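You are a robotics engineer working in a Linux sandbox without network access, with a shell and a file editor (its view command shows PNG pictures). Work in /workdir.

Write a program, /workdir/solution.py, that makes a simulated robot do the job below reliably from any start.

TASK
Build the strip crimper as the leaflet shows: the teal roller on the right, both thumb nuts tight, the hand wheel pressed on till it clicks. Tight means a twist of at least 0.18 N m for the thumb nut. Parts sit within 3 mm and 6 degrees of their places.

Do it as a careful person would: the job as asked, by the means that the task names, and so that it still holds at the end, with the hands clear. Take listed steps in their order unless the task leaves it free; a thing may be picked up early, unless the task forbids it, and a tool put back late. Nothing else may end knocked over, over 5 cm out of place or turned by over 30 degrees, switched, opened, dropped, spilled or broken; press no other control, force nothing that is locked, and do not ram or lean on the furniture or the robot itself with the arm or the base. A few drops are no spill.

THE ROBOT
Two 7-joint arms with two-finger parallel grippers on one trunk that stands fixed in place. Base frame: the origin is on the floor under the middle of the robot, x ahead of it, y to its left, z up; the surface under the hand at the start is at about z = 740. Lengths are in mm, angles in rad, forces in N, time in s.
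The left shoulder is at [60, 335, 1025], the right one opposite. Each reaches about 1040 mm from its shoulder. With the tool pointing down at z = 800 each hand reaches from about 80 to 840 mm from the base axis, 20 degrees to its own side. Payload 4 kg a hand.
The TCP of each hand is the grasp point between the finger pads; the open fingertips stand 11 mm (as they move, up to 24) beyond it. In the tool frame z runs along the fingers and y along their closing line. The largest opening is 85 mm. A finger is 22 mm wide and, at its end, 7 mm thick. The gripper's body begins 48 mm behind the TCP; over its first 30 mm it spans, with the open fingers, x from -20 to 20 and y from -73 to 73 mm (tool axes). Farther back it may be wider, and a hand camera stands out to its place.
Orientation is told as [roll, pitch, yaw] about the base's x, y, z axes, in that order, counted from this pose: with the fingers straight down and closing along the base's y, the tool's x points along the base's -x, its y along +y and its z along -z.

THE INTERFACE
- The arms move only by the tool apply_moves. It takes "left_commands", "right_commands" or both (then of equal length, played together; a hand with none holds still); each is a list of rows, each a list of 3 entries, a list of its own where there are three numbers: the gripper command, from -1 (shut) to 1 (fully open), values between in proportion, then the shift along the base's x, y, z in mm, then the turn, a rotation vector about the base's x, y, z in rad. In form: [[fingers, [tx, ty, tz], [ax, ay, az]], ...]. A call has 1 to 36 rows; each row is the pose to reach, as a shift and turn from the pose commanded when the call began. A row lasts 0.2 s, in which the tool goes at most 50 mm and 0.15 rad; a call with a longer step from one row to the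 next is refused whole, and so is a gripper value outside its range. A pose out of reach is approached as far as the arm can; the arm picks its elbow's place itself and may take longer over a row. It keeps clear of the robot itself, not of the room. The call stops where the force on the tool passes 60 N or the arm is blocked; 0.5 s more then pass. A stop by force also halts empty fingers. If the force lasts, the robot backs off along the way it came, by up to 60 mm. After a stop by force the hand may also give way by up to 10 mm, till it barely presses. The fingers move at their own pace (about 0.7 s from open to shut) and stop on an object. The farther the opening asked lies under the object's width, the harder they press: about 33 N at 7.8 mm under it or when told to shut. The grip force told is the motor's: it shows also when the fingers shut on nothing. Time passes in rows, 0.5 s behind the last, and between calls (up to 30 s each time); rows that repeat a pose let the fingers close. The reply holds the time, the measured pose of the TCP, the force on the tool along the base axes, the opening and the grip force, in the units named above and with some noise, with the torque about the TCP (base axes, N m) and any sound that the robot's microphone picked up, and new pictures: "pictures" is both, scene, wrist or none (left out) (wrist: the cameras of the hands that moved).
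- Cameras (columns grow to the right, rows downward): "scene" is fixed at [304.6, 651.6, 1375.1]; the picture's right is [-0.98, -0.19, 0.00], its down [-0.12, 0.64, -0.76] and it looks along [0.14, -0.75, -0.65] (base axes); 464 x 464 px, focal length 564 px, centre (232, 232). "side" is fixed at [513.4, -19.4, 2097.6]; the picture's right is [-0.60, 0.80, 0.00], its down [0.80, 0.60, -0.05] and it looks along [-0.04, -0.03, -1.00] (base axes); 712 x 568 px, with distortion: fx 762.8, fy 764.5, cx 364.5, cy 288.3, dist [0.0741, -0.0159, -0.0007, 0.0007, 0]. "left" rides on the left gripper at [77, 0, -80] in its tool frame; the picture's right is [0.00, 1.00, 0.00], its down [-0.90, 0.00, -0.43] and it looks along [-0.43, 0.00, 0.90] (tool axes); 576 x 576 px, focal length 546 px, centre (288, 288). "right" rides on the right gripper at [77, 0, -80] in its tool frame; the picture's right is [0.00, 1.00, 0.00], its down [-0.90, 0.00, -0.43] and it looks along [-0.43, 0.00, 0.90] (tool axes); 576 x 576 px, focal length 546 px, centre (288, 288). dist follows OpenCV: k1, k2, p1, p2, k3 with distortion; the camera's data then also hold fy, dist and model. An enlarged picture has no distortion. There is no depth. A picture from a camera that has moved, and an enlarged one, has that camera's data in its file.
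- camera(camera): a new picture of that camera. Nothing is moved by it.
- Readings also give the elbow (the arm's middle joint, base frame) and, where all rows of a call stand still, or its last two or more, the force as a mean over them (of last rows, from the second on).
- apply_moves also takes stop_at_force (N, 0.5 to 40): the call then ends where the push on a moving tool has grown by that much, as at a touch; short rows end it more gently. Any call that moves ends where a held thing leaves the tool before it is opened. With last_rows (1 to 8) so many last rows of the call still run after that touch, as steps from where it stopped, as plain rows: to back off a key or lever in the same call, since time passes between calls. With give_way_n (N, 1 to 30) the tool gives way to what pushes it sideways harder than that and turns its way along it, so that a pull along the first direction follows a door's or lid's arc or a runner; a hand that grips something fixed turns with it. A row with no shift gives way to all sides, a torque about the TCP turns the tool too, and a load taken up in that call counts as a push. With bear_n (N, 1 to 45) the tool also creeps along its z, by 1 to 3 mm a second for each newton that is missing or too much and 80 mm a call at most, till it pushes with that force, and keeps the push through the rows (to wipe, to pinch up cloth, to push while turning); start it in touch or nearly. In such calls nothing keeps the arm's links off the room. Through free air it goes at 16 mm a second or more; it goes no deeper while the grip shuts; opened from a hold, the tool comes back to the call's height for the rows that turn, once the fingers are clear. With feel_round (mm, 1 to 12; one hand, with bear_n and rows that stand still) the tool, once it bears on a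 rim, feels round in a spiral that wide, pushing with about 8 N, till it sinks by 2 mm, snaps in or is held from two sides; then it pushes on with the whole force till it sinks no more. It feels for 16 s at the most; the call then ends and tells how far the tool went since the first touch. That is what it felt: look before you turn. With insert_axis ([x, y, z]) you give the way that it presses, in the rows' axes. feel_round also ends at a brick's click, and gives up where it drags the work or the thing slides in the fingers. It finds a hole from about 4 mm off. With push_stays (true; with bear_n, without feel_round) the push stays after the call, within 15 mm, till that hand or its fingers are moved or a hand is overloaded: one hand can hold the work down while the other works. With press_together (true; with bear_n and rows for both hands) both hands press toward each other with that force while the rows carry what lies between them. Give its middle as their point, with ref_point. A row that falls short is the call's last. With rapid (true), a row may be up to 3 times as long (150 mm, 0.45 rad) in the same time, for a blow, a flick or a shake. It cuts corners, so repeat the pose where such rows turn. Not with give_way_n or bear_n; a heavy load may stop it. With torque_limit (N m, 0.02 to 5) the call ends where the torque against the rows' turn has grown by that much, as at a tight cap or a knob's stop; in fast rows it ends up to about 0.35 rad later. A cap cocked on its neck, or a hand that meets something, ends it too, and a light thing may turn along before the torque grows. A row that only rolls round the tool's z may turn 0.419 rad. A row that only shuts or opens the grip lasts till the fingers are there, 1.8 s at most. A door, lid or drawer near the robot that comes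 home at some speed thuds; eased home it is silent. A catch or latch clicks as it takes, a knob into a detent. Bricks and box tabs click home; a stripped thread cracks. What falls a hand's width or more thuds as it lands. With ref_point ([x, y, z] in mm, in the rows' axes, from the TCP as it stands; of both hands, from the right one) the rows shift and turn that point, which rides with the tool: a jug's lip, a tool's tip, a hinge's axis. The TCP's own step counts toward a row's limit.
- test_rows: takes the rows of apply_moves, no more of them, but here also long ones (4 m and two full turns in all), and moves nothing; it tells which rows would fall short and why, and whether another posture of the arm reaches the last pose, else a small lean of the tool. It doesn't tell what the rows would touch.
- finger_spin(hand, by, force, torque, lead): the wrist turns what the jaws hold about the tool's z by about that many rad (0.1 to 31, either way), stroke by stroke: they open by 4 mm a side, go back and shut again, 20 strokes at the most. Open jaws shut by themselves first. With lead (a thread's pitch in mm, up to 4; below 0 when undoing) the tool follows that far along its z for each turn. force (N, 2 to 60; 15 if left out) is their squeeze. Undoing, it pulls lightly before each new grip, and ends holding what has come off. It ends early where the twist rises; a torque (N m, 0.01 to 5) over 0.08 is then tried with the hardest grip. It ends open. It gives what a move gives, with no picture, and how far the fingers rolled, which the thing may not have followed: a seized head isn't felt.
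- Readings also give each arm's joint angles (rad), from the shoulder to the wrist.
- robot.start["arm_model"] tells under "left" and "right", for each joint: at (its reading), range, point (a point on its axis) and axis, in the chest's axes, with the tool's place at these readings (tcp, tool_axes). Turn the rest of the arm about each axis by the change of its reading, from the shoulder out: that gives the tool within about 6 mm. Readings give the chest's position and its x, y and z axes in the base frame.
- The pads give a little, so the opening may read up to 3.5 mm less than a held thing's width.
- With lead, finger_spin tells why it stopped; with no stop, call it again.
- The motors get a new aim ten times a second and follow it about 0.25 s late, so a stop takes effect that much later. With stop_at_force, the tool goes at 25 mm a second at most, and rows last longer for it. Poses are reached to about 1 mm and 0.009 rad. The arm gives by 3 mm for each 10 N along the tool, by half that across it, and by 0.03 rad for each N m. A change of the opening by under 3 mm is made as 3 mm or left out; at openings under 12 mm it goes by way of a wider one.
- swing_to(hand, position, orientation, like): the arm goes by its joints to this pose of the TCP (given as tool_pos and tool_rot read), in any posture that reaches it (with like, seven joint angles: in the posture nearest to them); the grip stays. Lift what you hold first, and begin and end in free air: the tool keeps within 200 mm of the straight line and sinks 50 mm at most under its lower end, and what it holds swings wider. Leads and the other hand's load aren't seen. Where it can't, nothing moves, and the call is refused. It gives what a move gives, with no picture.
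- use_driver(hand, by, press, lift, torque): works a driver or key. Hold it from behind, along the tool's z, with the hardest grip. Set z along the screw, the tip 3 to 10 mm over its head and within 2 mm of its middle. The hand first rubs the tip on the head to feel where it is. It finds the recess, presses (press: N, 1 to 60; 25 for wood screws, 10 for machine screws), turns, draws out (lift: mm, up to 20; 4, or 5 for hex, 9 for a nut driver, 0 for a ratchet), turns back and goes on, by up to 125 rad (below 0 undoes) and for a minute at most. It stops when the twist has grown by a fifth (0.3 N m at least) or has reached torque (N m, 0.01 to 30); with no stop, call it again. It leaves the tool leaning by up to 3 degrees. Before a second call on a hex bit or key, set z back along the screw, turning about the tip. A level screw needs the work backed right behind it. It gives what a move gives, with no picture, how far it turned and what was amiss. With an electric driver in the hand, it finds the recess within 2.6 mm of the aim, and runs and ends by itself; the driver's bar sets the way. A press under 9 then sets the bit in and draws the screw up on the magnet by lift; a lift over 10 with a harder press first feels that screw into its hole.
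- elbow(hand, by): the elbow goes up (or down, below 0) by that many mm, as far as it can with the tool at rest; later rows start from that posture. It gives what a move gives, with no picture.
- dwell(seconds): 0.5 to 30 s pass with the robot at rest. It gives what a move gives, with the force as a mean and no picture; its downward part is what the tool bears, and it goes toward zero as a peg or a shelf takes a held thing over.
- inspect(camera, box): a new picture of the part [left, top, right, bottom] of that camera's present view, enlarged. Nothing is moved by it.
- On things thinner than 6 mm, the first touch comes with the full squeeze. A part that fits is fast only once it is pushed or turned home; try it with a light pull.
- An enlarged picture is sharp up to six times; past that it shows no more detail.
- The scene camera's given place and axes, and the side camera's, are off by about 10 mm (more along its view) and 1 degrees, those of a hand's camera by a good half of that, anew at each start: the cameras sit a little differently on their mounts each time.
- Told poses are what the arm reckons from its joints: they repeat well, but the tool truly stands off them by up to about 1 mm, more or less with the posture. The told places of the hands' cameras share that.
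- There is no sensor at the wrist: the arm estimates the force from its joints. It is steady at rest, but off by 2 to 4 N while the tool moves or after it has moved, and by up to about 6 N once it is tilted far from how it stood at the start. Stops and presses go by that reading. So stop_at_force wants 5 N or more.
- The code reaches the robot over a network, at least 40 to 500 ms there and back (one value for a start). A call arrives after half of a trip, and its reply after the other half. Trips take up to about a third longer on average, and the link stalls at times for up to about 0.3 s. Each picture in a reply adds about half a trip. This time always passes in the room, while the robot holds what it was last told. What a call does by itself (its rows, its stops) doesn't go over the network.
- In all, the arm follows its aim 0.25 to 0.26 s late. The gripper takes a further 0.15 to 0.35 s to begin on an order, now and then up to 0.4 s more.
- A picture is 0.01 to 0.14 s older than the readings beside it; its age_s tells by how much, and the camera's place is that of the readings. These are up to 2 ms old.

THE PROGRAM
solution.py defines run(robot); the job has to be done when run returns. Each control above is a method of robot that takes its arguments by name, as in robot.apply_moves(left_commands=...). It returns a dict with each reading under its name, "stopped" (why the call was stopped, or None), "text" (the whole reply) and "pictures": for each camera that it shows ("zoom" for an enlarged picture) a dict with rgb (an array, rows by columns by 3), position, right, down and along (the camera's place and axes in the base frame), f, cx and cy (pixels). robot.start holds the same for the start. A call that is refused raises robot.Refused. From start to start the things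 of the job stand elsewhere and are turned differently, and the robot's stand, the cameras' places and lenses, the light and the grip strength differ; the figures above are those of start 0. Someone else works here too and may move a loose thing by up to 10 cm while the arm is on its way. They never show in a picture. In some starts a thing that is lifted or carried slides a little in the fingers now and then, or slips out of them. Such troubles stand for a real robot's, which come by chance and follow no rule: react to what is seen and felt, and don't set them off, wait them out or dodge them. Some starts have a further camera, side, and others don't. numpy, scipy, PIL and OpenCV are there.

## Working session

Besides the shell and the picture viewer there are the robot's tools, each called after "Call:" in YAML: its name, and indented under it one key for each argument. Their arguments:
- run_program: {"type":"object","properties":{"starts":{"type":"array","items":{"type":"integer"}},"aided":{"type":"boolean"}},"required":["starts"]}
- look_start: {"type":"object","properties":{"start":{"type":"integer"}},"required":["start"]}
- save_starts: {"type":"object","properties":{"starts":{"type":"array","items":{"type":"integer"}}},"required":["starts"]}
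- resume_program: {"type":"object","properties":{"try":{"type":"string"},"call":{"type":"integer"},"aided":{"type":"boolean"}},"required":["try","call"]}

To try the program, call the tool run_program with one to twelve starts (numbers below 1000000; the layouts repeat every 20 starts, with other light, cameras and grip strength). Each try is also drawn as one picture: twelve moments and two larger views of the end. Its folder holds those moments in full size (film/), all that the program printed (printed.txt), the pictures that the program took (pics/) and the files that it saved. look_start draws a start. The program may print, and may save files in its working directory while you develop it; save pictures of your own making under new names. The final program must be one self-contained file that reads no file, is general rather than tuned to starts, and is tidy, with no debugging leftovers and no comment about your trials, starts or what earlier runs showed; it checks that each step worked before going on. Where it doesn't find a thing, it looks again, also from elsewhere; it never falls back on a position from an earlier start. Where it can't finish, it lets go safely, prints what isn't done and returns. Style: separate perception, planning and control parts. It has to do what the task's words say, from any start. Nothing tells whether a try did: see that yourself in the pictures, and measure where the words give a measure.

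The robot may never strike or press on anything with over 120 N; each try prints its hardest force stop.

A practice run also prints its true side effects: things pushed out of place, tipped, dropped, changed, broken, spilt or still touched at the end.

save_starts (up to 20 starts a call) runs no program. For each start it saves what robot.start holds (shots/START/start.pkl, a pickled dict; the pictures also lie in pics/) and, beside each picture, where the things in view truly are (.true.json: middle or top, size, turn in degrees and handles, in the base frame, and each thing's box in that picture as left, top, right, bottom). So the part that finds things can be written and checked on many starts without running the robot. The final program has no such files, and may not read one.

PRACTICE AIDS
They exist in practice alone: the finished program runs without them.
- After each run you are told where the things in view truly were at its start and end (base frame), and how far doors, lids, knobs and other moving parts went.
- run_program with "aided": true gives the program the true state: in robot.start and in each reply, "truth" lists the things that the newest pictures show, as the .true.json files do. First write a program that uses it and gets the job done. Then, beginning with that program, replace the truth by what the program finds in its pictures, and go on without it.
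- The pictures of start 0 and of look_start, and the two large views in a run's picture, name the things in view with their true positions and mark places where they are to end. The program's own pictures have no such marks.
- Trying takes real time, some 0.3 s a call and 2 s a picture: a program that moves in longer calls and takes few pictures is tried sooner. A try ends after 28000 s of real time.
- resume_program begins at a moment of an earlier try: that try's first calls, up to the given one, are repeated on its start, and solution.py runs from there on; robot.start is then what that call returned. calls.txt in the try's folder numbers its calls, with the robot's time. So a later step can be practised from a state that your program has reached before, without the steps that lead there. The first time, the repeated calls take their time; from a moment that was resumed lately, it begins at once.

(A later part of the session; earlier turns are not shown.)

```bash
cd /workdir; cat src/c_fitting.py
```

```text
# =============================================================================
# Perception: pictures and edge fitting
# =============================================================================

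def told_pose(data):
    """The camera's pose as the robot tells it with a picture."""
    axes = np.array([data['right'], data['down'], data['along']]).T
    return frame(data['position'], Rotation.from_matrix(axes).as_matrix())


class Camera:
    """A hand's camera: its mount as told and as measured, and the table's colour in its pictures."""

    def __init__(self, told_mount):
        self.told_mount = self.mount = told_mount
        self.tint = None


class Picture:
    """A hand camera's picture. Its pose follows later refinements of the camera's mount."""

    def __init__(self, data, camera):
        self.camera = camera
        self.tool = told_pose(data) @ inverse(camera.told_mount)
        self.rgb = np.asarray(data['rgb'])
        self.focal, self.centre = float(data['f']), np.array([data['cx'], data['cy']]) - 0.5
        self.screens = []
        self.blurs, self.edge_maps = {}, {}

    @property
    def pose(self):
        return self.tool @ self.camera.mount

    @property
    def eye(self):
        return self.pose[:3, 3]

    @cached_property
    def masks(self):
        return colour_masks(self)

    @cached_property
    def glint(self):
        """How much each pixel outshines what lies a pin's width to either side, from 0 to 1."""
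        scale = self.scale(self.on_level(np.array(self.rgb.shape[1::-1]) / 2, TABLE))
        pale = np.log(cv2.GaussianBlur(self.rgb.min(2).astype(np.float32), (0, 0), 0.8) + 10)
        rise = cv2.morphologyEx(pale, cv2.MORPH_TOPHAT, np.ones((2 * int(4.5 * scale) + 1,) * 2, np.uint8))
        rise = cv2.GaussianBlur(rise * self.masks['steel'], (0, 0), 0.7 * scale)
        return rise / (rise + 0.3)

    def project(self, points):
        local = carry(inverse(self.pose), points)
        return self.centre + self.focal * local[..., :2] / np.maximum(local[..., 2:], 1.0)

    def ray(self, pixels):
        flat = (np.asarray(pixels, float) - self.centre) / self.focal
        return np.concatenate([flat, np.ones_like(flat[..., :1])], -1) @ self.pose[:3, :3].T

    def on_level(self, pixels, z):
        ray = self.ray(pixels)
        return self.eye + ray * (z - self.eye[2]) / np.minimum(ray[..., 2:], -1e-3)

    def scale(self, point):
        """Pixels per mm at that point."""
        return self.focal / max(carry(inverse(self.pose), point)[2], 1.0)

    def contains(self, pixels, margin=2):
        return ((pixels > margin) & (pixels < np.array(self.rgb.shape[1::-1]) - 1 - margin)).all(-1)

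    def shows(self, point):
        return bool(self.contains(self.project(point), 15)
                    and not any(hidden(point[None], self.eye, triangles)[0] for triangles in self.screens))

    def silhouette(self, solids):
        """The pixels on or just beside any of these sets of triangles."""
        covered = np.zeros(self.rgb.shape[:2], np.uint8)
        for triangles in solids:
            for corners in self.project(triangles):
                cv2.fillConvexPoly(covered, corners.round().astype(np.int32), 1)
        return cv2.dilate(covered, np.ones((5, 5), np.uint8)) > 0

    def blurred_lab(self, blur):
        """The picture's Lab colours, with the contrast among the darkest ones raised."""
        lab = cv2.cvtColor(self.rgb.astype(np.float32) / 255, cv2.COLOR_RGB2Lab)
        lab[..., 0] -= 30 * np.exp(-lab[..., 0] / 8)
        return cv2.GaussianBlur(lab, (0, 0), blur)

    def sample(self, pixels, blur):
        blur = round(2 ** (round(2 * np.log2(blur)) / 2), 2)
        if blur not in self.blurs:
            self.blurs[blur] = self.blurred_lab(blur)
        grid = pixels.reshape(len(pixels), -1, 2).astype(np.float32)
        colours = cv2.remap(self.blurs[blur], grid, None, cv2.INTER_LINEAR, borderMode=cv2.BORDER_REPLICATE)
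        return colours.reshape(pixels.shape[:-1] + (3,))

    def edge_map(self, shrink):
        """How clear an edge runs across each of eight directions, in the picture shrunk that many times."""
        if shrink not in self.edge_maps:
            small = self.blurred_lab(0.8 * shrink)[::shrink, ::shrink]
            by_column, by_row = (cv2.Sobel(small, -1, *order, scale=0.4) for order in ((1, 0), (0, 1)))
            slopes = np.array([np.linalg.norm(right * by_column + down * by_row, axis=2)
                               for right, down in np.float32(circle(1, sides=16)[:8])])
            clear = np.maximum(slopes - 1.2 * np.roll(slopes, 4, 0) - 1.0, 0)
            self.edge_maps[shrink] = clear / (clear + 8.0)
        return self.edge_maps[shrink]

    def outline(self, shape, pose, screens=()):
        """The shape's edge points that this picture shows: indices, pixels and directions along the edges."""
        index = shape.visible_edges(pose, self.eye, [*self.screens, *screens])
        points = carry(pose, shape.points[index])
        pixels = self.project(points)
        along = self.project(points + 0.1 * shape.tangents[index] @ pose[:3, :3].T) - pixels
        usable = self.contains(pixels) & (np.linalg.norm(along, axis=1) > 0.02 * self.scale(pose[:3, 3]))
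        return index[usable], pixels[usable], unit(along[usable])


class EdgeMatch:
    """A shape's visible edge points, each paired with the best picture edge within `reach` mm."""

    STEPS = 8
    COMMON_ERROR = 0.03  # the part of the misfits that does not average out

    def __init__(self, picture, shape, pose, reach, screens=()):
        self.picture = picture
        self.scale = picture.scale(pose[:3, 3])
        self.index, pixels, along = picture.outline(shape, pose, screens)
        self.pixels, self.local = pixels, shape.points[self.index]
        self.across = along[:, ::-1] * (1, -1)
        self.step = max(0.4, reach * self.scale / self.STEPS)
        self.offsets, self.weights = np.zeros(len(pixels)), np.zeros(len(pixels))
        if len(pixels):
            self.search(pixels, along)
        self.targets = pixels + self.offsets[:, None] * self.across

    def search(self, pixels, along):
        steps = np.arange(-self.STEPS - 2, self.STEPS + 3)
        blur = max(0.8, 0.6 * self.step)
        stride = max(1.2, 1.2 * self.step)
        grid = (pixels[:, None, None] + self.step * steps[None, :, None, None] * self.across[:, None, None]
                + stride * np.array([-1, 0, 1])[None, None, :, None] * along[:, None, None])
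        colours = self.picture.sample(grid, blur)
        to_contrast = 2.5 * np.hypot(blur, 1.0)
        slope = (colours[:, 2:] - colours[:, :-2]).mean(2) / (2 * self.step)
        drift = (colours[:, 1:-1, 2] - colours[:, 1:-1, 0]) / (2 * stride)
        strength = to_contrast * np.linalg.norm(slope, axis=2)
        askew = to_contrast * np.linalg.norm(drift, axis=2)[:, 1:-1]
        before, here, after = strength[:, :-2], strength[:, 1:-1], strength[:, 2:]
        clear = np.maximum(here - 1.5 * askew - 1.0, 0) * ((here >= before) & (here > after))
        merit = clear / (clear + 8.0)
        best = (merit * np.exp(-(steps[2:-2] / (0.8 * self.STEPS)) ** 2)).argmax(1)
        pick = np.arange(len(pixels)), best
        bend = np.minimum(before[pick] - 2 * here[pick] + after[pick], -1e-6)
        self.offsets = self.step * (steps[2:-2][best] + np.clip(0.5 * (before[pick] - after[pick]) / bend, -1, 1))
        self.weights = merit[pick]

    def equations(self, pose, spread):
        """Misfits in mm, their weights, and their gradients by each point's place."""
        points = carry(pose, self.local)
        camera = self.picture.pose
        local = carry(inverse(camera), points)
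        misfit = ((self.picture.project(points) - self.targets) * self.across).sum(1) / self.scale
        gradient = np.c_[self.across, -(self.across * local[:, :2]).sum(1) / local[:, 2]]
        gradient = gradient * (self.picture.focal / self.scale / local[:, 2:]) @ camera[:3, :3].T
        spread = max(spread, 0.5 / self.scale)
        variance = spread ** 2 + self.weights.sum() * self.COMMON_ERROR ** 2
        return points, misfit, self.weights / (1 + (misfit / spread) ** 2) ** 2 / variance, gradient

    def support(self, tolerance):
        """For each point, how well a picture edge within the tolerance backs it (0 to 1)."""
        tolerance = max(tolerance * self.scale, 1.0)
        return np.minimum(1.0, 1.6 * self.weights) * np.exp(-(self.offsets / tolerance) ** 2)

    def extents(self):
        """For each point, the share that it has to itself of its little square of the picture."""
        squares = np.floor(self.pixels / (1.5 * self.scale)) @ (1, 1000)
        _, square, counts = np.unique(squares, return_inverse=True, return_counts=True)
        return 1 / counts[square]


def deviation(pose, reference):
    """The shift and the turn, in base axes, from the reference to the pose."""
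    return np.array([(pose - reference)[:3, 3], turn_vector(pose[:3, :3] @ reference[:3, :3].T)])


def fit_pose(pictures, shape, start, doubt, reaches, screens=(), axes=None):
    """Fits a shape's pose; doubt holds the start's six standard deviations, in its own or the given axes."""
    pose, axes = start, start[:3, :3] if axes is None else axes
    stiffness = np.diag(1 / np.asarray(doubt, float) ** 2)
    for reach in reaches:
        matches = [EdgeMatch(picture, shape, pose, reach, screens) for picture in pictures]
        for spread in (0.8 * reach, 0.5 * reach, 0.3 * reach):
            normal, side = stiffness.copy(), -stiffness @ (deviation(pose, start) @ axes).ravel()
            for match in matches:
                points, misfit, weights, gradient = match.equations(pose, spread)
                jacobian = np.c_[gradient @ axes, np.cross(points - pose[:3, 3], gradient) @ axes]
                normal += jacobian.T @ (jacobian * weights[:, None])
                side -= jacobian.T @ (misfit * weights)
            step = np.linalg.solve(normal, side)
            pose = shifted(turned(pose, axes @ step[3:]), axes @ step[:3])
    return pose


def edge_score(pictures, shape, pose, tolerance=0.3, screens=()):
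    """The share of the shape's visible edges that the pictures confirm."""
    support = np.concatenate([EdgeMatch(picture, shape, pose, 2 * tolerance, screens).support(tolerance)
                              for picture in pictures])
    return float(support.sum() / (len(support) + 5))


def edge_directions(along):
    """For directions along edges, the layers of a picture's edge map that suit them."""
    return np.round(np.arctan2(-along[:, 0], along[:, 1]) * 8 / np.pi).astype(int) % 8


def search_shift(picture, shape, pose, span, grain, screens=()):
    """Slides the shape's outline over the picture by up to `span` mm; gives the best score and ray."""
    scale = picture.scale(pose[:3, 3])
    shrink = max(1, round(grain * scale))
    reach = int(span * scale / shrink) + 1
    maps = picture.edge_map(shrink)
    _, pixels, along = picture.outline(shape, pose, screens)
    every = len(pixels) // 150 + 1
    directions = edge_directions(along)
    total = np.zeros((2 * reach + 1, 2 * reach + 1), np.float32)
    for (column, row), direction in zip(np.round(pixels[::every] / shrink).astype(int) - reach, directions[::every]):
        patch = maps[direction, max(row, 0):row + 2 * reach + 1, max(column, 0):column + 2 * reach + 1]
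        total[max(-row, 0):, max(-column, 0):][:patch.shape[0], :patch.shape[1]] += patch
    best = np.array(np.unravel_index(total.argmax(), total.shape))[::-1]
    ray = picture.ray(picture.project(pose[:3, 3]) + shrink * (best - reach))
    return total.max() / (len(pixels) / every + 5), ray
```

```bash
cd /workdir; cat src/d_survey.py src/e_finding.py
```

```text
# =============================================================================
# Perception: the camera's mount, and the layout of the table
# =============================================================================

def measure_mount(picture, opening):
    """The camera's pose in the tool frame, from where the finger pads show; also how well they fit."""
    pads, tool = finger_pads(opening + 0.2), picture.tool
    fits = []
    for nearer in np.arange(-12, 13, 3):
        pose = shifted(tool, nearer * picture.pose[:3, 2])
        _, ray = search_shift(picture, pads, pose, 12, 0.5)
        pose[:3, 3] = picture.eye + ray * carry(inverse(picture.pose), pose[:3, 3])[2]
        pose = fit_pose([picture], pads, pose, [5, 5, 5, 0.01, 0.01, 0.01], [1.5, 1, 0.6, 0.4, 0.3])
        fits.append((edge_score([picture], pads, pose, 0.15), pose))
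    score, pose = max(fits, key=lambda fit: fit[0])
    return inverse(pose) @ picture.pose, score


def refine_mount(pictures, shape, pose, screens):
    """Turns a camera about the fingertips until its pictures from several sides agree on a fixture's place."""
    camera, fingers = pictures[0].camera, 5 * Z
    hinges = np.array([Y, np.cross(Y, unit(fingers - camera.mount[:3, 3]))])
    for _ in range(2):
        fits = [settle_flat([picture], shape, round_about(pose), screens) for picture in pictures]
        rows = []
        for picture, (_, seen) in zip(pictures, fits):
            ray = seen[:3, 3] - picture.eye
            moves = np.cross(hinges @ picture.tool[:3, :3].T, seen[:3, 3] - carry(picture.tool, fingers))
            rows.append(np.c_[np.eye(2), (np.outer(moves[:, 2] / ray[2], ray) - moves)[:, :2].T])
        solution, misfit = np.linalg.lstsq(np.vstack(rows), np.ravel([seen[:2, 3] for _, seen in fits]), rcond=None)[:2]
        if min(score for score, _ in fits) < 0.35 or misfit.sum() > 2.5:
            return False
        camera.mount = turned(camera.mount, solution[2:] @ hinges, fingers)
    return True


def log_colours(picture):
    """Per pixel: the logarithms of red over green and of blue over green, and the brightness."""
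    rgb = cv2.GaussianBlur(picture.rgb.astype(np.float32), (0, 0), 1.0) + 8
    return np.dstack([np.log(rgb[..., [0, 2]] / rgb[..., 1:2]), rgb[..., 1]])


def table_tint(pictures):
    """The table's colour in one camera, against which all other colours are judged."""
    spots = np.stack(np.meshgrid(np.arange(290, 620, 6.0), np.arange(-450, 400, 6.0), [TABLE]), -1).reshape(-1, 3)
    samples = []
    for picture in pictures:
        pixels = picture.project(spots)
        column, row = pixels[picture.contains(pixels)].round().astype(int).T
        samples.append(log_colours(picture)[row, column])
    samples = np.vstack(samples)
    samples = samples[(abs(samples[:, 0] + 0.1) < 0.2) & (abs(samples[:, 1]) < 0.25) & (samples[:, 2] > 70)]
    return np.median(samples[:, :2], 0)


def colour_masks(picture, ignored=()):
    red, blue, light = log_colours(picture).transpose(2, 0, 1)
    red, blue = red - picture.camera.tint[0], blue - picture.camera.tint[1]
    free = ~picture.silhouette([*picture.screens, *ignored])
    table = free & (abs(red + 0.005) < 0.035) & (abs(blue) < 0.04) & (light > 45)
    wood = free & (abs(red - 0.28) < 0.14) & (abs(blue + 0.32) < 0.15)
    level = np.median(np.r_[light[table], 1.35 * light[wood], 160])
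    grey = (abs(red - 0.06) < 0.11) & (abs(blue - 0.01) < 0.13)
    masks = dict(table=table, wood=wood, free=free,
                 teal=(red < -0.25) & (abs(blue + 0.12) < 0.17), blue=(blue > 0.22) & (red < -0.05),
                 red=(red > 0.42) & (blue > -0.15), orange=(red > 0.44) & (blue < -0.3),
                 golden=(blue < -0.33 - 0.6 * np.maximum(red, 0)) & (red < 0.38),
                 black=grey & (light < 0.56 * level) & (red > 0.0),
                 white=grey & ~table & (light > 1.08 * level), steel=grey & ~table)
    return {name: mask & free for name, mask in masks.items()}


class Plan:
    """A grid over the table, indexed [x, y]."""

    CORNER, SIZE = np.array([100.0, -700.0]), np.array([900, 1400])

    def __init__(self, cell):
        self.cell = cell
        self.shape = tuple(int(n) for n in self.SIZE // cell)

    def lines(self):
        """The cells' x as a column and their y as a row."""
        return [np.float32(corner + self.cell * index)
                for corner, index in zip(self.CORNER, np.indices(self.shape, sparse=True))]

    def spots(self, z):
        return np.dstack(np.broadcast_arrays(*self.lines(), float(z)))

    def cells(self, points):
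        index = np.rint((points[..., :2] - self.CORNER) / self.cell).astype(np.int32)
        return np.clip(index[..., 0], 0, self.shape[0] - 1), np.clip(index[..., 1], 0, self.shape[1] - 1)

    def shares(self, pictures, names, z):
        """For each colour, the share of the pictures in which a spot at that height shows it."""
        totals = {name: np.zeros(self.shape, np.float32) for name in ('free', *names)}
        for picture in pictures:
            pixels = picture.project(self.spots(z)).astype(np.float32)
            for name, total in totals.items():
                total += cv2.remap(picture.masks[name].astype(np.float32), pixels, None, cv2.INTER_LINEAR)
        return [totals[name] / (totals['free'] + 0.05) for name in names]

    def best_match(self, terms, yaws):
        """Where weighted rectangles (share, weight, size, centre) together cover the most of their shares."""
        best = (-np.inf, None)
        for yaw in yaws:
            axes, total = turn(yaw * Z), 0
            for share, weight, size, centre in terms:
                corners = rectangle(*size, centre) @ axes[:2, :2].T / self.cell
                half = int(abs(corners).max()) + 1
                kernel = np.zeros((2 * half + 1, 2 * half + 1), np.float32)
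                cv2.fillConvexPoly(kernel, np.rint(16 * (corners[:, ::-1] + half)).astype(np.int32), 1, shift=4)
                total = total + weight * cv2.filter2D(share, -1, kernel / kernel.sum(), borderType=cv2.BORDER_CONSTANT)
            cell = np.array(np.unravel_index(total.argmax(), self.shape))
            best = max(best, (total.max(), frame([*(self.CORNER + self.cell * cell), TABLE], axes)), key=lambda m: m[0])
        return best[1]


def settle_flat(pictures, shape, poses, screens=()):
    """Fits a thing that stands on the table, from several starts; gives the best score and pose."""
    fits = [(0.0, poses[0])]
    for pose in poses:
        showing = [picture for picture in pictures if len(picture.outline(shape, pose)[0]) > 15]
        if showing:
            pose = fit_pose(showing, shape, pose, [8, 8, 0.3, 0.001, 0.001, 0.1], [8, 5, 3, 2], screens)
            fits.append((edge_score(showing, shape, pose, 1.5, screens), pose))
    return max(fits, key=lambda fit: fit[0])


def round_about(pose):
    return [pose @ frame(step) for step in (0 * X, 9 * X, -9 * X, 9 * Y, -9 * Y)]


def find_leaflet(pictures):
    plan = Plan(4)
    white, table = plan.shares(pictures, ('white', 'table'), TABLE)
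    terms = [(white, 1, (420, 9), (0, 7)), (table, 1, (420, 9), (0, -7)), (table, -1, (420, 50), (0, 28))]
    pose = plan.best_match(terms, np.radians(np.arange(-120, -59, 2.5)))
    return settle_flat(pictures, SHAPES['leaflet'], round_about(pose))


def find_slabs(pictures, built):
    """The two cork boards and the base, as the largest patches of wood colour: a score and a pose by name."""
    plan = Plan(4)
    wood, table, blue = plan.shares(pictures, ('wood', 'table', 'blue'), TABLE + 14)
    cover = np.clip(wood - table, -1, 1)
    poses = []
    for size in ((200, 220), (200, 220), (160, 110)):
        poses.append(plan.best_match([(cover, 1, size, (0, 0))], np.radians(np.arange(-178, 0, 4))))
        local = carry(inverse(poses[-1]), plan.spots(TABLE))
        cover[(abs(local[..., :2]) < np.array(size) / 2 + 3).all(-1)] = -1
    boards = []
    for pose in poses[:2]:
        _, pose = settle_flat(pictures, SHAPES['board'], round_about(pose) + round_about(turned(pose, np.pi / 2 * Z)))
        ways = [pose, turned(pose, np.pi * Z)]
        under_plate = [(1.0, way) for way in ways if blue[plan.cells(carry(way, PLATE_PLACE))] > 0.3]
        boards.append([settle_flat(pictures, SHAPES['roller board'], ways),
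                       under_plate[0] if under_plate else settle_flat(pictures, SHAPES['frame board'], ways)])
    (_, frames), (rollers, _) = sorted(boards, key=lambda fits: fits[0][0] - fits[1][0])
    base = shifted(poses[2], BASE_HEIGHT * Z)
    return {'roller board': rollers, 'frame board': frames,
            'base': settle_flat(pictures, SHAPES['base'], round_about(base), [carry(base, part) for part in built])}


def find_bare_table(pictures):
    """Spots, 10 mm apart, where the table's own top shows."""
    plan = Plan(10)
    bare = (plan.shares(pictures, ('table',), TABLE)[0] > 0.6).astype(np.uint8)
    return plan.spots(TABLE)[cv2.morphologyEx(bare, cv2.MORPH_OPEN, np.ones((5, 5), np.uint8)) > 0][:, :2]
# =============================================================================
# Perception: finding and measuring the parts
# =============================================================================

SURE = 0.38  # the share of a part's edges that has to be confirmed
COLOUR_MERIT = 5


def blobs(mask):
    """The middle, area and radius, in pixels, of each patch of a mask."""
    brush = cv2.getStructuringElement(cv2.MORPH_ELLIPSE, (3, 3))
    mask = cv2.morphologyEx(mask.astype(np.uint8), cv2.MORPH_OPEN, brush)
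    mask = cv2.morphologyEx(mask, cv2.MORPH_CLOSE, brush, iterations=2)
    for contour in cv2.findContours(mask, cv2.RETR_EXTERNAL, cv2.CHAIN_APPROX_SIMPLE)[0]:
        hull = cv2.convexHull(contour)
        moments = cv2.moments(hull)
        if moments['m00'] >= 20:
            yield (np.array([moments['m10'], moments['m01']]) / moments['m00'],
                   moments['m00'] + cv2.arcLength(hull, True) / 2, cv2.minEnclosingCircle(hull)[1])


def patches(picture, kind, parts, relief):
    """Unexplained patches of a kind's colour: where each would rest, and how well its size and surroundings suit."""
    known = picture.silhouette([part.triangles for part in parts])
    alike = picture.silhouette([part.triangles for part in parts if part.kind.colour == kind.colour])
    mask = (picture.glint > 0.3) & ~known if kind.colour == 'steel' else picture.masks[kind.colour] & ~alike
    ground = picture.masks['table'] | picture.masks['wood'] | known
    for (middle, area, radius), (least, most, size, height, over) in product(blobs(mask), kind.looks):
        spot = relief.meeting(picture.eye, picture.ray(middle), height)
        scale = picture.scale(spot)
        misfit = max(0, *np.log([least * scale ** 2 / area, area / (most * scale ** 2),
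                                 0.65 * size * scale / radius, 0.8 * radius / (size * scale)]))
        ring = middle + circle(1.1 * radius + 6 * scale)
        column, row = ring[picture.contains(ring)].round().astype(int).T
        free = picture.masks['free'][row, column]
        surround = ground[row, column][free].sum() / (free.sum() + 1)
        if misfit < 1.0 and surround > 0.35 and spot[2] < TABLE + 100:
            merit = np.exp(-(misfit / 0.45) ** 2) * surround
            yield spot - over * Z, merit / 2 if known[int(middle[1]), int(middle[0])] else merit


def sightings(pictures, kind, parts, relief):
    """Places where a part of that kind may be, each with a merit between 0 and 1."""
    seen = [patch for picture in pictures for patch in patches(picture, kind, parts, relief)]
    places = []
    while seen:
        spots, weights = (np.array(column) for column in zip(*seen))
        near = np.linalg.norm((spots[:, None] - spots)[..., :2], axis=2) < max(14, 0.4 * kind.areas[0] ** 0.5)
        group = near[(near @ weights).argmax()]
        spot = np.average(spots[group], 0, weights[group])
        chances = sum(picture.shows(spot) for picture in pictures)
        places.append((weights[group].sum() / (max(chances, group.sum()) + 0.5), spot))
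        seen = [patch for patch, taken in zip(seen, group) if not taken]
    return [(merit, spot) for merit, spot in places if merit > 0.04]


def view_size(kind):
    """The width, in mm, of an enlarged picture that suits a kind."""
    return max(90, 2.7 * kind.radius)


def postures(kind, tilts):
    """Orientations in which to try a kind, for the given tilts (in degrees) from upright."""
    step = np.clip(5.0 / kind.radius, 0.07, 0.4)
    for tilt in np.radians(tilts):
        if tilt > np.pi / 2 and kind.reversible:
            continue
        count = max(1, round(2 * np.pi * abs(np.sin(tilt)) / step))
        if kind.period < np.pi:
            spins = np.linspace(0, kind.period, 3 if count == 1 else 2, endpoint=False) if kind.period else [0]
        elif count == 1:
            spins = np.arange(0, kind.period, step)
        else:
            spins, count = np.arange(0, kind.period, np.pi / 2), round(2 * np.pi / step)
        for azimuth in np.arange(count) * 2 * np.pi / count:
            for spin in spins:
                yield turn(azimuth * Z) @ turn(tilt * Y) @ turn(spin * Z)


def crossing(eyes, rays):
    """The point nearest to all the rays, and by how much they miss it."""
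    across = [np.eye(3) - np.outer(ray, ray) for ray in unit(rays)]
    point = np.linalg.solve(sum(across) + 1e-9 * np.eye(3), sum(a @ eye for a, eye in zip(across, eyes)))
    return point, max(np.linalg.norm(a @ (point - eye)) for a, eye in zip(across, eyes))


def colour_share(pictures, kind, pose, screens):
    """The share of the part's faces that show its colour; faces behind other things count half."""
    points, normals = kind.shape.surface
    points, normals = carry(pose, points + 0.1 * normals), normals @ pose[:3, :3].T
    matching = total = 0.0
    for picture in pictures:
        pixels, facing = picture.project(points), (normals * unit(picture.eye - points)).sum(1)
        seen = np.flatnonzero(picture.contains(pixels) & (facing > 0.15))
        seen = seen[~hidden(points[seen], picture.eye, carry(pose, kind.shape.triangles))]
        total += facing[seen].sum() / 2
        for triangles in (*picture.screens, *screens):
            seen = seen[~hidden(points[seen], picture.eye, triangles)]
        column, row = pixels[seen].round().astype(int).T
        matching += facing[seen] @ picture.masks[kind.colour][row, column]
        total += facing[seen].sum() / 2
    return matching / (total + 1)


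def evidence(pictures, kind, pose, screens, chance=0.35):
    """The share of the edges that are confirmed, and a merit that also rises with their length."""
    matches = [EdgeMatch(picture, kind.shape, pose, 0.7, screens) for picture in pictures]
    support = np.concatenate([match.support(0.35) for match in matches])
    extents = np.concatenate([match.extents() for match in matches])
    return extents @ support / (extents.sum() + 4), extents @ (support - chance)


def loose_doubt(kind, place, tilt):
    return [place, place, place, tilt, tilt, tilt if kind.period else 1e-4]


def supported(kind, pose, relief):
    """Whether a part could rest there, neither sunk into anything nor afloat."""
    points = carry(pose, kind.shape.surface[0])
    sunk = points[:, 2].min() < TABLE - 3 or np.percentile(relief.gaps(points, 0), 35) < -2.5
    return not sunk and relief.gaps(points, 4).min() < 30


def best_fits(pictures, kind, spot, orientations, screens, relief):
    """Fits the kind round a spot, beginning from the orientations that match the pictures best."""
    first, span, tries = pictures[0], view_size(kind) / 5, []
    for axes in orientations:
        tries.append((*search_shift(first, kind.shape, frame(spot, axes), span, 1.0, screens), axes))
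    ranked = []
    for score, ray, axes in sorted(tries, key=lambda entry: -entry[0])[:24]:
        place = first.eye + ray * (spot[2] - first.eye[2]) / ray[2]
        others = [search_shift(picture, kind.shape, frame(place, axes), span, 1.0, screens) for picture in pictures[1:]]
        place, miss = crossing([picture.eye for picture in pictures], [ray, *(other[1] for other in others)])
        ranked.append((score + sum(other[0] for other in others) - 0.05 * miss, frame(place, axes)))
    fits = []
    for _, pose in sorted(ranked, key=lambda entry: -entry[0])[:6]:
        pose = fit_pose(pictures, kind.shape, pose, loose_doubt(kind, 4, 0.2), [2.5, 1.8, 1.2, 0.7, 0.4], screens)
        coloured = colour_share(pictures, kind, pose, screens)
        if coloured > 0.1 and supported(kind, pose, relief):
            share, merit = evidence(pictures, kind, pose, screens)
            fits.append((share, merit + COLOUR_MERIT * coloured * kind.radius, pose))
    return fits


def resting_rods(relief, places, yaws):
    """The middles and directions of pins that lie at those places on whatever is under them."""
    along, slopes = np.linspace(-22, 22, 12), np.tan(np.linspace(-0.8, 0.8, 17))
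    level = np.c_[np.cos(yaws), np.sin(yaws), 0 * yaws]
    under = -relief.gaps(places[:, None] + along[:, None] * level[:, None], 0)
    lifts = (under[:, None] - slopes[:, None] * along).max(2) + 4 * np.hypot(slopes, 1)
    return places + lifts.min(1)[:, None] * Z, unit(level + slopes[lifts.argmin(1), None] * Z)


def stripe_score(picture, relief, middles, directions):
    """How well each pin's axis runs along a bright line, with none beside it or beyond its ends."""
    def glint(along, aside):
        points = middles[:, None] + along[:, None] * directions[:, None] + aside * np.cross(Z, directions)[:, None]
        pixels = picture.project(points)
        column, row = np.clip(pixels.round().astype(int), 0, len(picture.rgb) - 1).transpose(2, 0, 1)
        seen = picture.contains(pixels) & picture.masks['free'][row, column] & ~relief.hides(points, picture.eye)
        return np.where(seen, picture.glint[row, column], 0.2).mean(1)

    body = np.linspace(-21, 21, 12)
    return glint(body, 0) - 0.25 * (glint(body[::3], 6) + glint(body[::3], -6) + glint(np.array([-27, -25, 25, 27]), 0))


def measure_lying_pin(pictures, start, relief, span):
    """A lying pin mirrors the ground and shows only as a bright line; gives how clear that is, and its pose."""
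    middle, yaw = start[:3, 3], 0.0
    for along, aside, swing, step in ((span, span, np.pi / 2, 2.0), (8, 2, 0.1, 0.5)):
        grid = np.meshgrid(*(np.arange(-reach, reach + 0.01, pace) for reach, pace in
                             ((along, max(step, 1)), (aside, step), (swing, 0.05 * step))))
        ahead, across, swings = (axis.ravel() for axis in grid)
        places = middle + np.c_[ahead, across, 0 * ahead] @ turn(yaw * Z).T
        middles, directions = resting_rods(relief, places, yaw + swings)
        scores = np.array([stripe_score(picture, relief, middles, directions) for picture in pictures])
        best = (scores.mean(0) + scores.min(0)).argmax()
        middle, yaw = middles[best], heading(directions[best])
    direction = directions[best] * np.copysign(1, directions[best] @ start[:3, 2])
    return 0.85 * scores[:, best].mean(), frame(middle, turn(turn_onto(start[:3, 2], direction)) @ start[:3, :3])


def measure_part(pictures, kind, spot, screens, relief):
    """The pose of a part near that spot, from two close pictures, and the share of its edges confirmed."""
    fits = [(0.0, -np.inf, frame(spot))]
    for tilts in ((0, 180), (67, 90, 113), (18, 42, 138, 162)):
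        fits += best_fits(pictures, kind, spot, postures(kind, tilts), screens, relief)
        share, _, pose = max(fits, key=lambda fit: fit[1])
        if share > 0.6:
            break
        if kind.name == 'pin' and 0 in tilts:
            lying = measure_lying_pin(pictures, frame(spot), relief, 18)
            if lying[0] > max(share, SURE):
                return lying
    return share, pose


def settled(kind, pose):
    """The pose stood exactly on end or on its side if it is nearly so; a round part gets a level y axis."""
    tilt, hinge = angle_between(Z, pose[:3, 2]), unit(turn_onto(Z, pose[:3, 2]))
    if abs(wrap(tilt, np.pi / 2)) < 0.12:
        pose = turned(pose, -wrap(tilt, np.pi / 2) * hinge)
    if abs(wrap(tilt, np.pi)) < 0.12:
        return pose
    spin = heading(hinge @ pose[:3, :3]) - np.pi / 2
    if kind.period:
        spin = wrap(spin, np.pi / 2) if kind.period >= np.pi and abs(wrap(spin, np.pi / 2)) < 0.12 else 0
    return turned(pose, spin * pose[:3, 2])


def confirm_part(pictures, kind, pose, screens, relief):
    """Fits a part where it was last seen; gives the share of its edges that the last picture confirms, and its pose."""
    if kind.name == 'pin' and abs(pose[2, 2]) < 0.75:
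        share, pose = measure_lying_pin(pictures, pose, relief, 6)
        return 1.9 * share, pose
    last, fits = pictures[-1], []
    _, ray = search_shift(last, kind.shape, pose, 9, 0.7, screens)
    for place in (pose[:3, 3], last.eye + ray * (pose[2, 3] - last.eye[2]) / ray[2]):
        fit = fit_pose(pictures, kind.shape, frame(place, pose[:3, :3]), [2.5, 2.5, 0.2, 0.005, 0.005, 0.1],
                       [3, 2, 1.2, 0.7, 0.4], screens, np.eye(3))
        fits.append((evidence([last], kind, fit, screens)[0], fit))
    return max(fits, key=lambda fit: fit[0])


def search_slide(picture, shape, pose, span):
    """Slides a held part between the finger pads by up to `span` mm; gives the best score and pose."""
    shrink = max(1, round(0.5 * picture.scale(pose[:3, 3])))
    index, _, along = picture.outline(shape, pose)
    steps = np.arange(-span, span + 0.1, 0.6)
    slides = np.stack(np.meshgrid(steps, [0], steps), -1).reshape(-1, 3) @ picture.tool[:3, :3].T
    every = len(index) // 200 + 1
    pixels = picture.project(carry(pose, shape.points[index[::every]]) + slides[:, None])
    maps = picture.edge_map(shrink)
    column, row = np.clip((pixels / shrink).round().astype(int), 0, maps.shape[1] - 1).transpose(2, 0, 1)
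    scores = maps[edge_directions(along[::every]), row, column].sum(1) * every
    return scores.max(), shifted(pose, slides[scores.argmax()])


def measure_held(picture, kind, expected):
    """The pose in the tool frame of a part between the fingers, where it may have slid or, less likely, swung."""
    axes, start = picture.tool[:3, :3], picture.tool @ expected

    def fit(guess, doubt, handicap):
        pose = fit_pose([picture], kind.shape, guess, doubt, [1.2, 0.7, 0.4, 0.3], axes=axes)
        share, merit = evidence([picture], kind, pose, (), 0.2)
        return merit * (1 - handicap), share, pose

    fits = [fit(start, [0.5, 0.2, 0.5, 0.005, 0.01, 0.01], 0),
            fit(search_slide(picture, kind.shape, start, 10)[1], [1.5, 0.3, 1.5, 0.005, 0.015, 0.01], 0.05)]
    for greatest in (0.5, 1.6):
        tries = [search_slide(picture, kind.shape, turned(start, swing * axes[:, 1], carry(picture.tool, 14 * Z)), 7)
                 for swing in np.outer(np.arange(0.08, greatest, 0.08), (-1, 1)).ravel()]
        tries.sort(key=lambda entry: -entry[0])
        fits += [fit(guess, [2, 0.5, 2, 0.02, 0.06, 0.05], 0.18) for _, guess in tries[:3]]
        _, share, pose = max(fits, key=lambda fit: fit[0])
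        if share > 0.3:
            break
    return share, inverse(picture.tool) @ pose


def measure_base(pictures, pose, screens, reaches=(4, 2.5, 1.5, 0.8, 0.5)):
    """Fits the base where it was last seen; gives the share of its edges confirmed, and its pose."""
    pose = fit_pose(pictures, SHAPES['base'], pose, [3, 3, 1.5, 0.004, 0.004, 0.03], reaches, screens)
    return edge_score(pictures, SHAPES['base'], pose, 0.5, screens), pose


def measure_built(pictures, kind, home, screens, rises):
    """Fits a part at its place in the crimper, free to stand too high or turned; gives share and pose."""
    spins = np.arange(4) * kind.period / 4 if kind.period < np.pi else [0]
    fits = []
    for spin in np.unique(spins):
        for rise in rises:
            start = shifted(turned(home, spin * Z), rise * Z)
            pose = fit_pose(pictures, kind.shape, start, [0.3, 0.3, 4, 0.02, 0.02, 0.1], [2, 1.2, 0.7, 0.4], screens)
            fits.append((*evidence(pictures, kind, pose, screens), pose))
    share, _, pose = max(fits, key=lambda fit: fit[1])
    return share, pose
```

```bash
cd /workdir; cat src/f_arm.py src/h_hand.py src/j_handling.py
```

```text
# =============================================================================
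# Planning: what an arm can reach, and the ways between poses
# =============================================================================

def tool_axes(yaw, tilt=(0, 0, 0)):
    return turn(tilt) @ turn(yaw * Z) @ DOWN


def yaw_and_tilt(axes):
    tilt = turn_onto(-Z, axes[:, 2])
    return heading((turn(-tilt) @ axes @ DOWN)[:, 0]), tilt


class Arm:
    """An arm's geometry, taken with the elbow straight above the line from shoulder to wrist."""

    def __init__(self, model, chest):
        self.model, self.chest, points = model, chest, np.array(model['point'])
        self.shoulder = points[1] + chest
        self.outward = np.sign(self.shoulder[1])
        self.upper = np.linalg.norm(points[3] - points[1])
        self.fore = np.linalg.norm(points[5] - points[3])
        self.hand = np.linalg.norm(model['tcp'] - points[5])
        self.failed_poses = []
        self.roll_sense = np.sign(np.dot(model['axis'][6], model['tool_axes'][2]))

    def tool_pose(self, joints):
        model = self.model
        pose = frame(model['tcp'], np.transpose(model['tool_axes']))
        for angle, at, axis, point in reversed(list(zip(joints, model['at'], model['axis'], model['point']))):
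            pose = turned(pose, (angle - at) * unit(axis), point)
        return shifted(pose, self.chest)

    def wrist(self, poses):
        return poses[..., :3, 3] - self.hand * poses[..., :3, 2]

    def posture(self, poses):
        """For each pose: shoulder-wrist span, elbow's place, and the three wrist angles."""
        line = self.wrist(poses) - self.shoulder
        span = np.linalg.norm(line, axis=1)
        along = line / span[:, None]
        side = unit(np.cross(Z, along))
        share = np.clip((self.upper ** 2 + span ** 2 - self.fore ** 2) / (2 * self.upper * span), -1, 1)[:, None]
        elbow = self.upper * (share * along + np.sqrt(1 - share ** 2) * np.cross(along, side))
        fore = unit(line - elbow)
        local = np.stack([np.cross(side, fore), side, fore], 1) @ poses[:, :3, :3] * (-1, -1, 1)
        twist = np.arctan2(local[:, 1, 2], local[:, 0, 2])
        roll = np.arctan2(local[:, 2, 1], -local[:, 2, 0])
        return span, self.shoulder + elbow, twist, np.arccos(np.clip(local[:, 2, 2], -1, 1)), roll

    def strain(self, poses):
        """How near each pose is to the arm's limits: 0 is easy, infinity is out of reach."""
        span, elbow, twist, bend, roll = self.posture(poses)
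        wrist = self.wrist(poses)
        across = np.maximum(-self.outward * poses[:, 1, 3], -self.outward * wrist[:, 1])
        lean = (unit(elbow - self.shoulder) * unit((wrist - self.shoulder) * (1, 1, 0))).sum(1)
        total = np.zeros(len(poses))
        from_other_shoulder = np.linalg.norm(wrist - self.shoulder * (1, -1, 1), axis=1)
        limits = ((span, 660, 715), (-span, -310, -262), (-lean, -0.3, 0.1), (across, 120, 255),
                  (-from_other_shoulder, -220, -150), (-np.hypot(*wrist[:, :2].T), -170, -100),
                  (abs(twist), 1.3, 2.3), (bend, 1.7, 1.98), (-bend, -0.7, -0.3), (abs(roll), 2.2, 2.8))
        for value, easy, limit in limits:
            excess = np.maximum((value - easy) / (limit - easy), 0)
            total += np.where(excess > 1, np.inf, excess ** 2)
        return total

    def swivel(self, pose, elbow):
        """How far the elbow has swung outward from straight up."""
        along = unit(self.wrist(pose) - self.shoulder)
        side, upper = unit(np.cross(Z, along)), elbow - self.shoulder
        return self.outward * np.arctan2(upper @ side, upper @ np.cross(along, side))

    def sweep(self, start, goal, roll, pace):
        """Poses round the shoulder from start to goal, turning the way that the last joint allows."""
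        (yaw, tilt), (goal_yaw, goal_tilt) = yaw_and_tilt(start[:3, :3]), yaw_and_tilt(goal[:3, :3])
        here, there = (np.array([np.hypot(*p[:2]), heading(p), p[2]])
                       for p in (start[:3, 3] - self.shoulder, goal[:3, 3] - self.shoulder))
        length = np.linalg.norm((there - here) * (1, max(here[0], there[0]), 1))
        ways = []
        for swing in wrap(goal_yaw - yaw) + 2 * np.pi * np.array([0, -1, 1]):
            count = int(max(length / pace, (abs(swing) + np.linalg.norm(goal_tilt - tilt)) / 0.13)) + 1
            shares = np.arange(1, count + 1) / count
            reach, bearing, height = (here + shares[:, None] * (there - here)).T
            poses = np.tile(np.eye(4), (count, 1, 1))
            poses[:, :3, 3] = self.shoulder + np.c_[reach * np.cos(bearing), reach * np.sin(bearing), height]
            poses[:, :3, :3] = (turn(tilt + shares[:, None] * (goal_tilt - tilt))
                                @ turn(np.outer(yaw + shares * swing, Z)) @ DOWN)
            ways.append((abs(np.unwrap(np.r_[roll, self.posture(poses)[4]])[-1]), poses))
        return min(ways, key=lambda way: way[0])[1]


def unwinding(joints):
    """Joint angles that lead from any posture to a plain one, by way of an upright upper arm and a straight wrist."""
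    joints = np.clip(joints, -2.9, 2.9)
    upright = [joints[0], 0, joints[0], 1.8, joints[4], 0, joints[6]]
    return [*np.linspace(joints, upright, 5)[1:], *np.linspace(upright, (0, 0.35, 0, 1.45, 0, 1.35, 0), 5)[1:]]


def straight(start, goal, pace, turn_pace=0.1):
    shift, swing = goal[:3, 3] - start[:3, 3], turn_vector(goal[:3, :3] @ start[:3, :3].T)
    count = int(max(np.linalg.norm(shift) / pace, np.linalg.norm(swing) / turn_pace)) + 1
    return [shifted(turned(start, swing * n / count), shift * n / count) for n in range(1, count + 1)]
# =============================================================================
# Control: one hand
# =============================================================================

class Setback(Exception):
    """A step did not work out and has to be tried again."""


class Lost(Setback):
    """Something is not where it was thought to be, so the table has to be looked over."""


class OutOfReach(Setback):
    """The arm did not get to a pose."""


@contextmanager
def shunning(arm, tool):
    """After a setback, later plans prefer tool poses other than this one."""
    try:
        yield
    except Setback as setback:
        arm.failed_poses.append((tool, 30 if isinstance(setback, OutOfReach) else 6))
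        raise


class Hand:
    """One arm with its gripper and camera. Its poses are in the frame of its own pictures."""

    def __init__(self, robot, side):
        self.robot, self.side = robot, side
        self.arm = Arm(robot.start['arm_model'][side], np.array(robot.start['chest position']))
        self.offsets = [np.zeros(6)]
        self.fingers, self.held, self.width = 1.0, None, None
        self.clicked = self.fell_short = False
        self.read(robot.start)
        self.aim = self.pose
        self.camera = Camera(inverse(self.reading) @ told_pose(robot.start['pictures'][side]))

    def read(self, reply):
        self.reply = reply
        axes = Rotation.from_euler('xyz', reply[f'{self.side}_tool_rot']).as_matrix() @ DOWN
        self.reading = frame(reply[f'{self.side}_tool_pos'], axes)
        offset = np.mean(self.offsets[-8:], 0)
        self.pose = shifted(turned(self.reading, offset[3:]), offset[:3])
        self.opening = reply[f'{self.side}_opening']
        self.elbow = np.array(reply[f'{self.side}_elbow'])
        self.joints = reply[f'{self.side}_joint angles']
        self.stopped = reply['stopped']
        self.clicked |= any(line.startswith('heard') and ('snap' in line or 'click' in line)
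                            for line in reply['text'].splitlines())

    def call(self, control, **arguments):
        try:
            return getattr(self.robot, control)(**arguments)
        except self.robot.Refused as refusal:
            raise Setback(f'the robot refused a call: {refusal}') from refusal

    @property
    def points(self):
        """Points, in the tool frame, on the hand and on what it holds."""
        opening = 5 * np.ceil(self.opening / 5)
        load = [carry(self.held.pose, self.held.kind.shape.points[::5])] if self.held else []
        return np.vstack([*gripper_points(opening, opening - 5), *load])

    @property
    def roll(self):
        return self.arm.roll_sense * self.joints[6]

    @property
    def tangled(self):
        """Whether the shoulder or the wrist has flipped over, so that joints run into their limits."""
        return self.fell_short or abs(self.joints[0]) > 2.0 or self.joints[1] < -0.15 or self.joints[5] < 0

    @property
    def safe_height(self):
        return CARRY_HEIGHT if self.held else FREE_HEIGHT

    def load_screens(self):
        return [carry(self.pose, self.held.triangles)] if self.held else []

    def play(self, poses, rest=0, **options):
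        """Runs through at most 36 poses in one call; true if nothing stopped it."""
        start, poses = self.aim, [*poses, *[poses[-1]] * rest]
        rows = [[self.fingers, (pose[:3, 3] - start[:3, 3]).tolist(),
                 turn_vector(pose[:3, :3] @ start[:3, :3].T).tolist()] for pose in poses]
        self.read(self.call('apply_moves', **{f'{self.side}_commands': rows}, **options))
        self.aim = poses[-1]
        if 'on the row' in self.reply['text']:
            way = unit(poses[-1][:3, 3] - start[:3, 3])
            self.aim = shifted(poses[-1], way * (way @ (self.pose - poses[-1])[:3, 3]))
        elif self.stopped or 'measured one' in self.reply['text']:
            self.aim = self.pose
        return not self.stopped

    def follow(self, poses, rest=2):
        """Follows a way through free air, piece by piece, keeping the elbow up."""
        poses, goal = list(poses), poses[-1]
        while poses:
            count = 1
            while count < min(len(poses), 30) and self.drift_to(poses[count]) < 1:
                count += 1
            piece, poses = poses[:count], poses[count:]
            self.play_freely(piece, 0 if poses else rest)
            if not -0.6 < self.arm.swivel(self.pose, self.elbow) < 0.35:
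                self.raise_elbow()
        if self.off_aim(1.8, 0.025):
            self.aim = self.pose
            self.play_freely(straight(self.aim, goal, 10), 2)

    def play_freely(self, poses, rest):
        if not self.play(poses, rest):
            raise Setback(f'the {self.side} arm was stopped: {self.stopped}')
        self.check_arrival(18, 0.3)

    def check_arrival(self, distance, angle):
        if self.off_aim(distance, angle):
            self.aim, self.fell_short = self.pose, True
            raise OutOfReach(f'the {self.side} arm fell short')

    def off_aim(self, distance, angle):
        return (np.linalg.norm(deviation(self.aim, self.pose), axis=1) > (distance, angle)).any()

    def drift_to(self, pose):
        """A measure of how far the elbow may swing on the way to that pose; 1 is enough for one call."""
        swing = turn_vector(pose[:3, :3] @ self.aim[:3, :3].T)
        return abs(swing[2]) / 1.1 + np.hypot(*swing[:2]) / 0.4 + np.linalg.norm((pose - self.aim)[:2, 3]) / 600

    def raise_elbow(self):
        aim = self.aim
        self.read(self.call('elbow', hand=self.side, by=200))
        if self.stopped or 'measured one' in self.reply['text']:
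            self.aim = self.pose
            self.play(straight(self.aim, aim, 10), 1)

    def untangle(self):
        """Rises high and swings the arm, joint by joint, back into a plain posture."""
        self.play(straight(self.aim, lifted(self.aim, self.points, SWING_HEIGHT), 20), 1)
        for joints in unwinding(self.joints):
            goal = self.arm.tool_pose(joints)
            with suppress(Setback):
                self.read(self.call('swing_to', hand=self.side, position=goal[:3, 3].tolist(), like=joints.tolist(),
                                    orientation=Rotation.from_matrix(goal[:3, :3] @ DOWN).as_euler('xyz').tolist()))
        self.aim, self.fell_short = self.pose, False

    def allowing_for_lag(self, goal):
        """The aim that brings the tool to the goal if it stays as far off its aim as it is now."""
        shift, swing = deviation(self.aim, self.pose)
        return shifted(turned(goal, swing), np.clip(shift, -2, 2))

    def feel(self, goal, pace=1.0, force=6):
        """Goes straight toward the goal; true if it got there without a touch."""
        poses = straight(self.aim, goal, pace)
        for piece in np.array_split(poses, len(poses) // 34 + 1):
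            if not self.play(piece, 1, stop_at_force=force):
                return False
            if 'out of reach' in self.reply['text']:
                self.check_arrival(3, 0.05)
        return True

    def feel_round(self):
        """Bears down lightly and feels round in a small spiral until the held part sinks."""
        self.play([self.aim], 2, bear_n=10, feel_round=2.5, insert_axis=[0, 0, -1])
        self.aim = self.pose

    def spin(self, by, torque):
        """Turns a nut by strokes, following its thread; gives the turns made and whether the torque was reached."""
        self.read(self.call('finger_spin', hand=self.side, by=by, force=15, torque=torque, lead=float(np.sign(by))))
        self.aim, self.fingers = self.pose, float(np.interp(self.opening, OPENINGS, FINGER_COMMANDS))
        return self.reply['fingers rolled'] / (2 * np.pi), 'torque asked for' in (self.stopped or '')

    def set_opening(self, width):
        self.fingers = float(np.interp(width, OPENINGS, FINGER_COMMANDS))
        self.play([self.aim], 2)

    def take(self, part, width):
        """Shuts the fingers on a part, given in the tool frame; true if they stop at its width."""
        self.set_opening(0)
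        self.held, self.width = part, width
        return self.holds()

    def holds(self):
        if self.held and not -4.5 < self.opening - self.width < 2.5:
            self.held = None
        return self.held is not None

    def let_go(self):
        self.set_opening(self.width + 7)
        self.held = None

    def look(self, point=None, size=None):
        """A picture of the whole view, or of `size` mm round a point."""
        if point is None:
            reply = self.call('camera', camera=self.side)
            data = reply['pictures'][self.side]
        else:
            lens = self.robot.start['pictures'][self.side]
            width = len(lens['rgb'])
            local = carry(inverse(self.pose @ self.camera.mount), point)
            half = np.clip(lens['f'] * size / local[2], width / 6, width) / 2
            middle = np.clip((lens['cx'], lens['cy']) + lens['f'] * local[:2] / local[2], half, width - half)
            reply = self.call('inspect', camera=self.side, box=np.r_[middle - half, middle + half].round().tolist())
            data = reply['pictures']['zoom']
        picture = Picture(data, self.camera)
        self.offsets.append(np.r_[(picture.tool - self.reading)[:3, 3],
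                                  turn_vector(picture.tool[:3, :3] @ self.reading[:3, :3].T)])
        self.pose = picture.tool
        picture.screens.append(carry(self.pose, finger_screen(self.opening)))
        return picture
# =============================================================================
# Control: picking parts up and setting them down
# =============================================================================

DEAR_GRIP, REGRIP_COST = 20, 15


class Handler:
    def __init__(self, rig, scout, world):
        self.rig, self.scout, self.world = rig, scout, world

    def plans(self, seat, parts, direct):
        """For each of the parts and each hand, the best grip to build it in directly or else to set it down anew."""
        world = self.world
        for part, hand in product(parts, self.rig.hands):
            relief = world.relief(part)
            if direct:
                grip = best_grip(hand.arm, relief, part, seat_targets(world, seat), seat.kind.lean)
            else:
                grip = best_grip(hand.arm, relief, part, table_targets(world, relief, hand.arm, part.kind, part.place))
            if grip:
                yield grip.cost + REGRIP_COST * (not direct) + 0.5 * (hand is not self.rig.working), hand, part, grip

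    def fetch(self, seat):
        """Picks up a part for the seat; one that lies on the crimper goes first."""
        world = self.world
        parts = [part for part in world.loose if part.kind is seat.kind]
        if not parts:
            raise Lost(f'no {seat.kind.name} was found')
        in_the_way = [part for part in parts if (abs(carry(inverse(world.base), part.place)[:2]) < (90, 65)).all()]
        for choice in (in_the_way, parts):
            plans = list(self.plans(seat, choice, direct=True))
            if all(cost > DEAR_GRIP for cost, *_ in plans):
                plans += self.plans(seat, choice, direct=False)
            if plans:
                _, hand, part, grip = min(plans, key=lambda plan: plan[0])
                with shunning(hand.arm, part.pose @ grip.pose):
                    self.pick(hand, part, grip)
                return
        for part in parts:
            self.scout.forget(part)
        raise Lost(f'the {seat.kind.name} cannot be gripped where it lies')

    def approach(self, hand, part, grip):
        """Brings the open fingers just short of the part, looking twice on the way; gives the part's pose."""
        kind, relief, pictures = part.kind, self.world.relief(part), []
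        pose = shifted(part.pose, (relief.resting(part) - part.pose)[:3, 3] / 2)
        screens = self.world.screens(part.place, 40, part)
        goal = pose @ grip.pose
        nearest = carry(inverse(grip.pose), kind.shape.points)[:, 2].min()
        standoff = (nearest - fingertip(grip.opening) - 8) * goal[:3, 2]
        self.rig.travel(hand, shifted(goal, standoff + 45 * Z))
        hand.set_opening(grip.opening)
        for nearer in (False, True):
            if nearer and not hand.feel(shifted(pose @ grip.pose, standoff), 5, 10):
                raise Setback(f'something is in the way of the {kind.name}')
            pictures.append(hand.look(pose[:3, 3], view_size(kind) * 0.8))
            share, pose = confirm_part(pictures, kind, pose, screens, relief)
            if share < 0.33 or np.linalg.norm(pose[:3, 3] - part.place) > 8:
                self.scout.forget(part)
                raise Lost(f'the {kind.name} is no longer where it was')
        return pose

    def pick(self, hand, part, grip):
        kind, pose = part.kind, self.approach(hand, part, grip)
        self.scout.forget(part)
        goal = pose @ grip.pose
        grazing = self.world.relief().gaps(carry(goal, gripper_points(grip.opening, grip.width)[0]), 0).min() < 1.3
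        aim = hand.allowing_for_lag(goal)
        if not hand.feel(shifted(aim, 2.5 * grazing * Z), 2) or grazing and not hand.feel(shifted(aim, -8 * Z)):
            hand.play([shifted(hand.aim, max(1.2, (aim - hand.aim)[2, 3] - 3) * Z)], 1)
        elif grazing:
            hand.play([aim], 1)
        if np.linalg.norm((hand.pose - goal)[:3, 3]) > 4.5:
            raise Lost(f'the fingers met something beside the {kind.name}')
        held = inverse(upended(kind, inverse(pose) @ hand.pose))
        held[1, 3] = 0
        if not hand.take(Thing(kind.name, held), grip.width):
            raise Lost(f'the fingers missed the {kind.name}')
        self.scout.doubt(kind, part.place)
        self.rig.rise(hand)
        self.check_hold(hand)

    def check_hold(self, hand):
        """Measures how the part sits between the fingers; gives the picture."""
        kind = hand.held.kind
        if not hand.holds():
            raise Lost(f'the {kind.name} slipped out of the fingers')
        picture = hand.look(carry(hand.pose, hand.held.place), view_size(kind) * 0.8)
        share, pose = measure_held(picture, kind, hand.held.pose)
        if share > 0.3:
            hand.held.pose = pose
        return picture

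    def target_for(self, hand, targets):
        return best_target(hand.arm, self.world.relief(), inverse(hand.held.pose), hand.width, targets)[1]

    def set_down(self, hand):
        """Sets the held part on a free spot, and measures it there."""
        kind, world = hand.held.kind, self.world
        target = self.target_for(hand, table_targets(world, world.relief(), hand.arm, kind, hand.pose[:3, 3]))
        if target is None:
            raise Setback(f'there is no place to set the {kind.name} down')
        with shunning(hand.arm, target @ inverse(hand.held.pose)):
            self.rig.travel(hand, target @ inverse(hand.held.pose))
            self.check_hold(hand)
            goal = target @ inverse(hand.held.pose)
            if not hand.feel(shifted(goal, 6 * Z), 4, 8):
                raise Setback(f'the spot for the {kind.name} is not free')
        hand.feel(hand.allowing_for_lag(shifted(goal, -9 * Z)), 0.7, 5)
        hand.let_go()
        if not self.scout.examine(kind, target[:3, 3]):
            raise Lost(f'the {kind.name} is not where it was set down')
```

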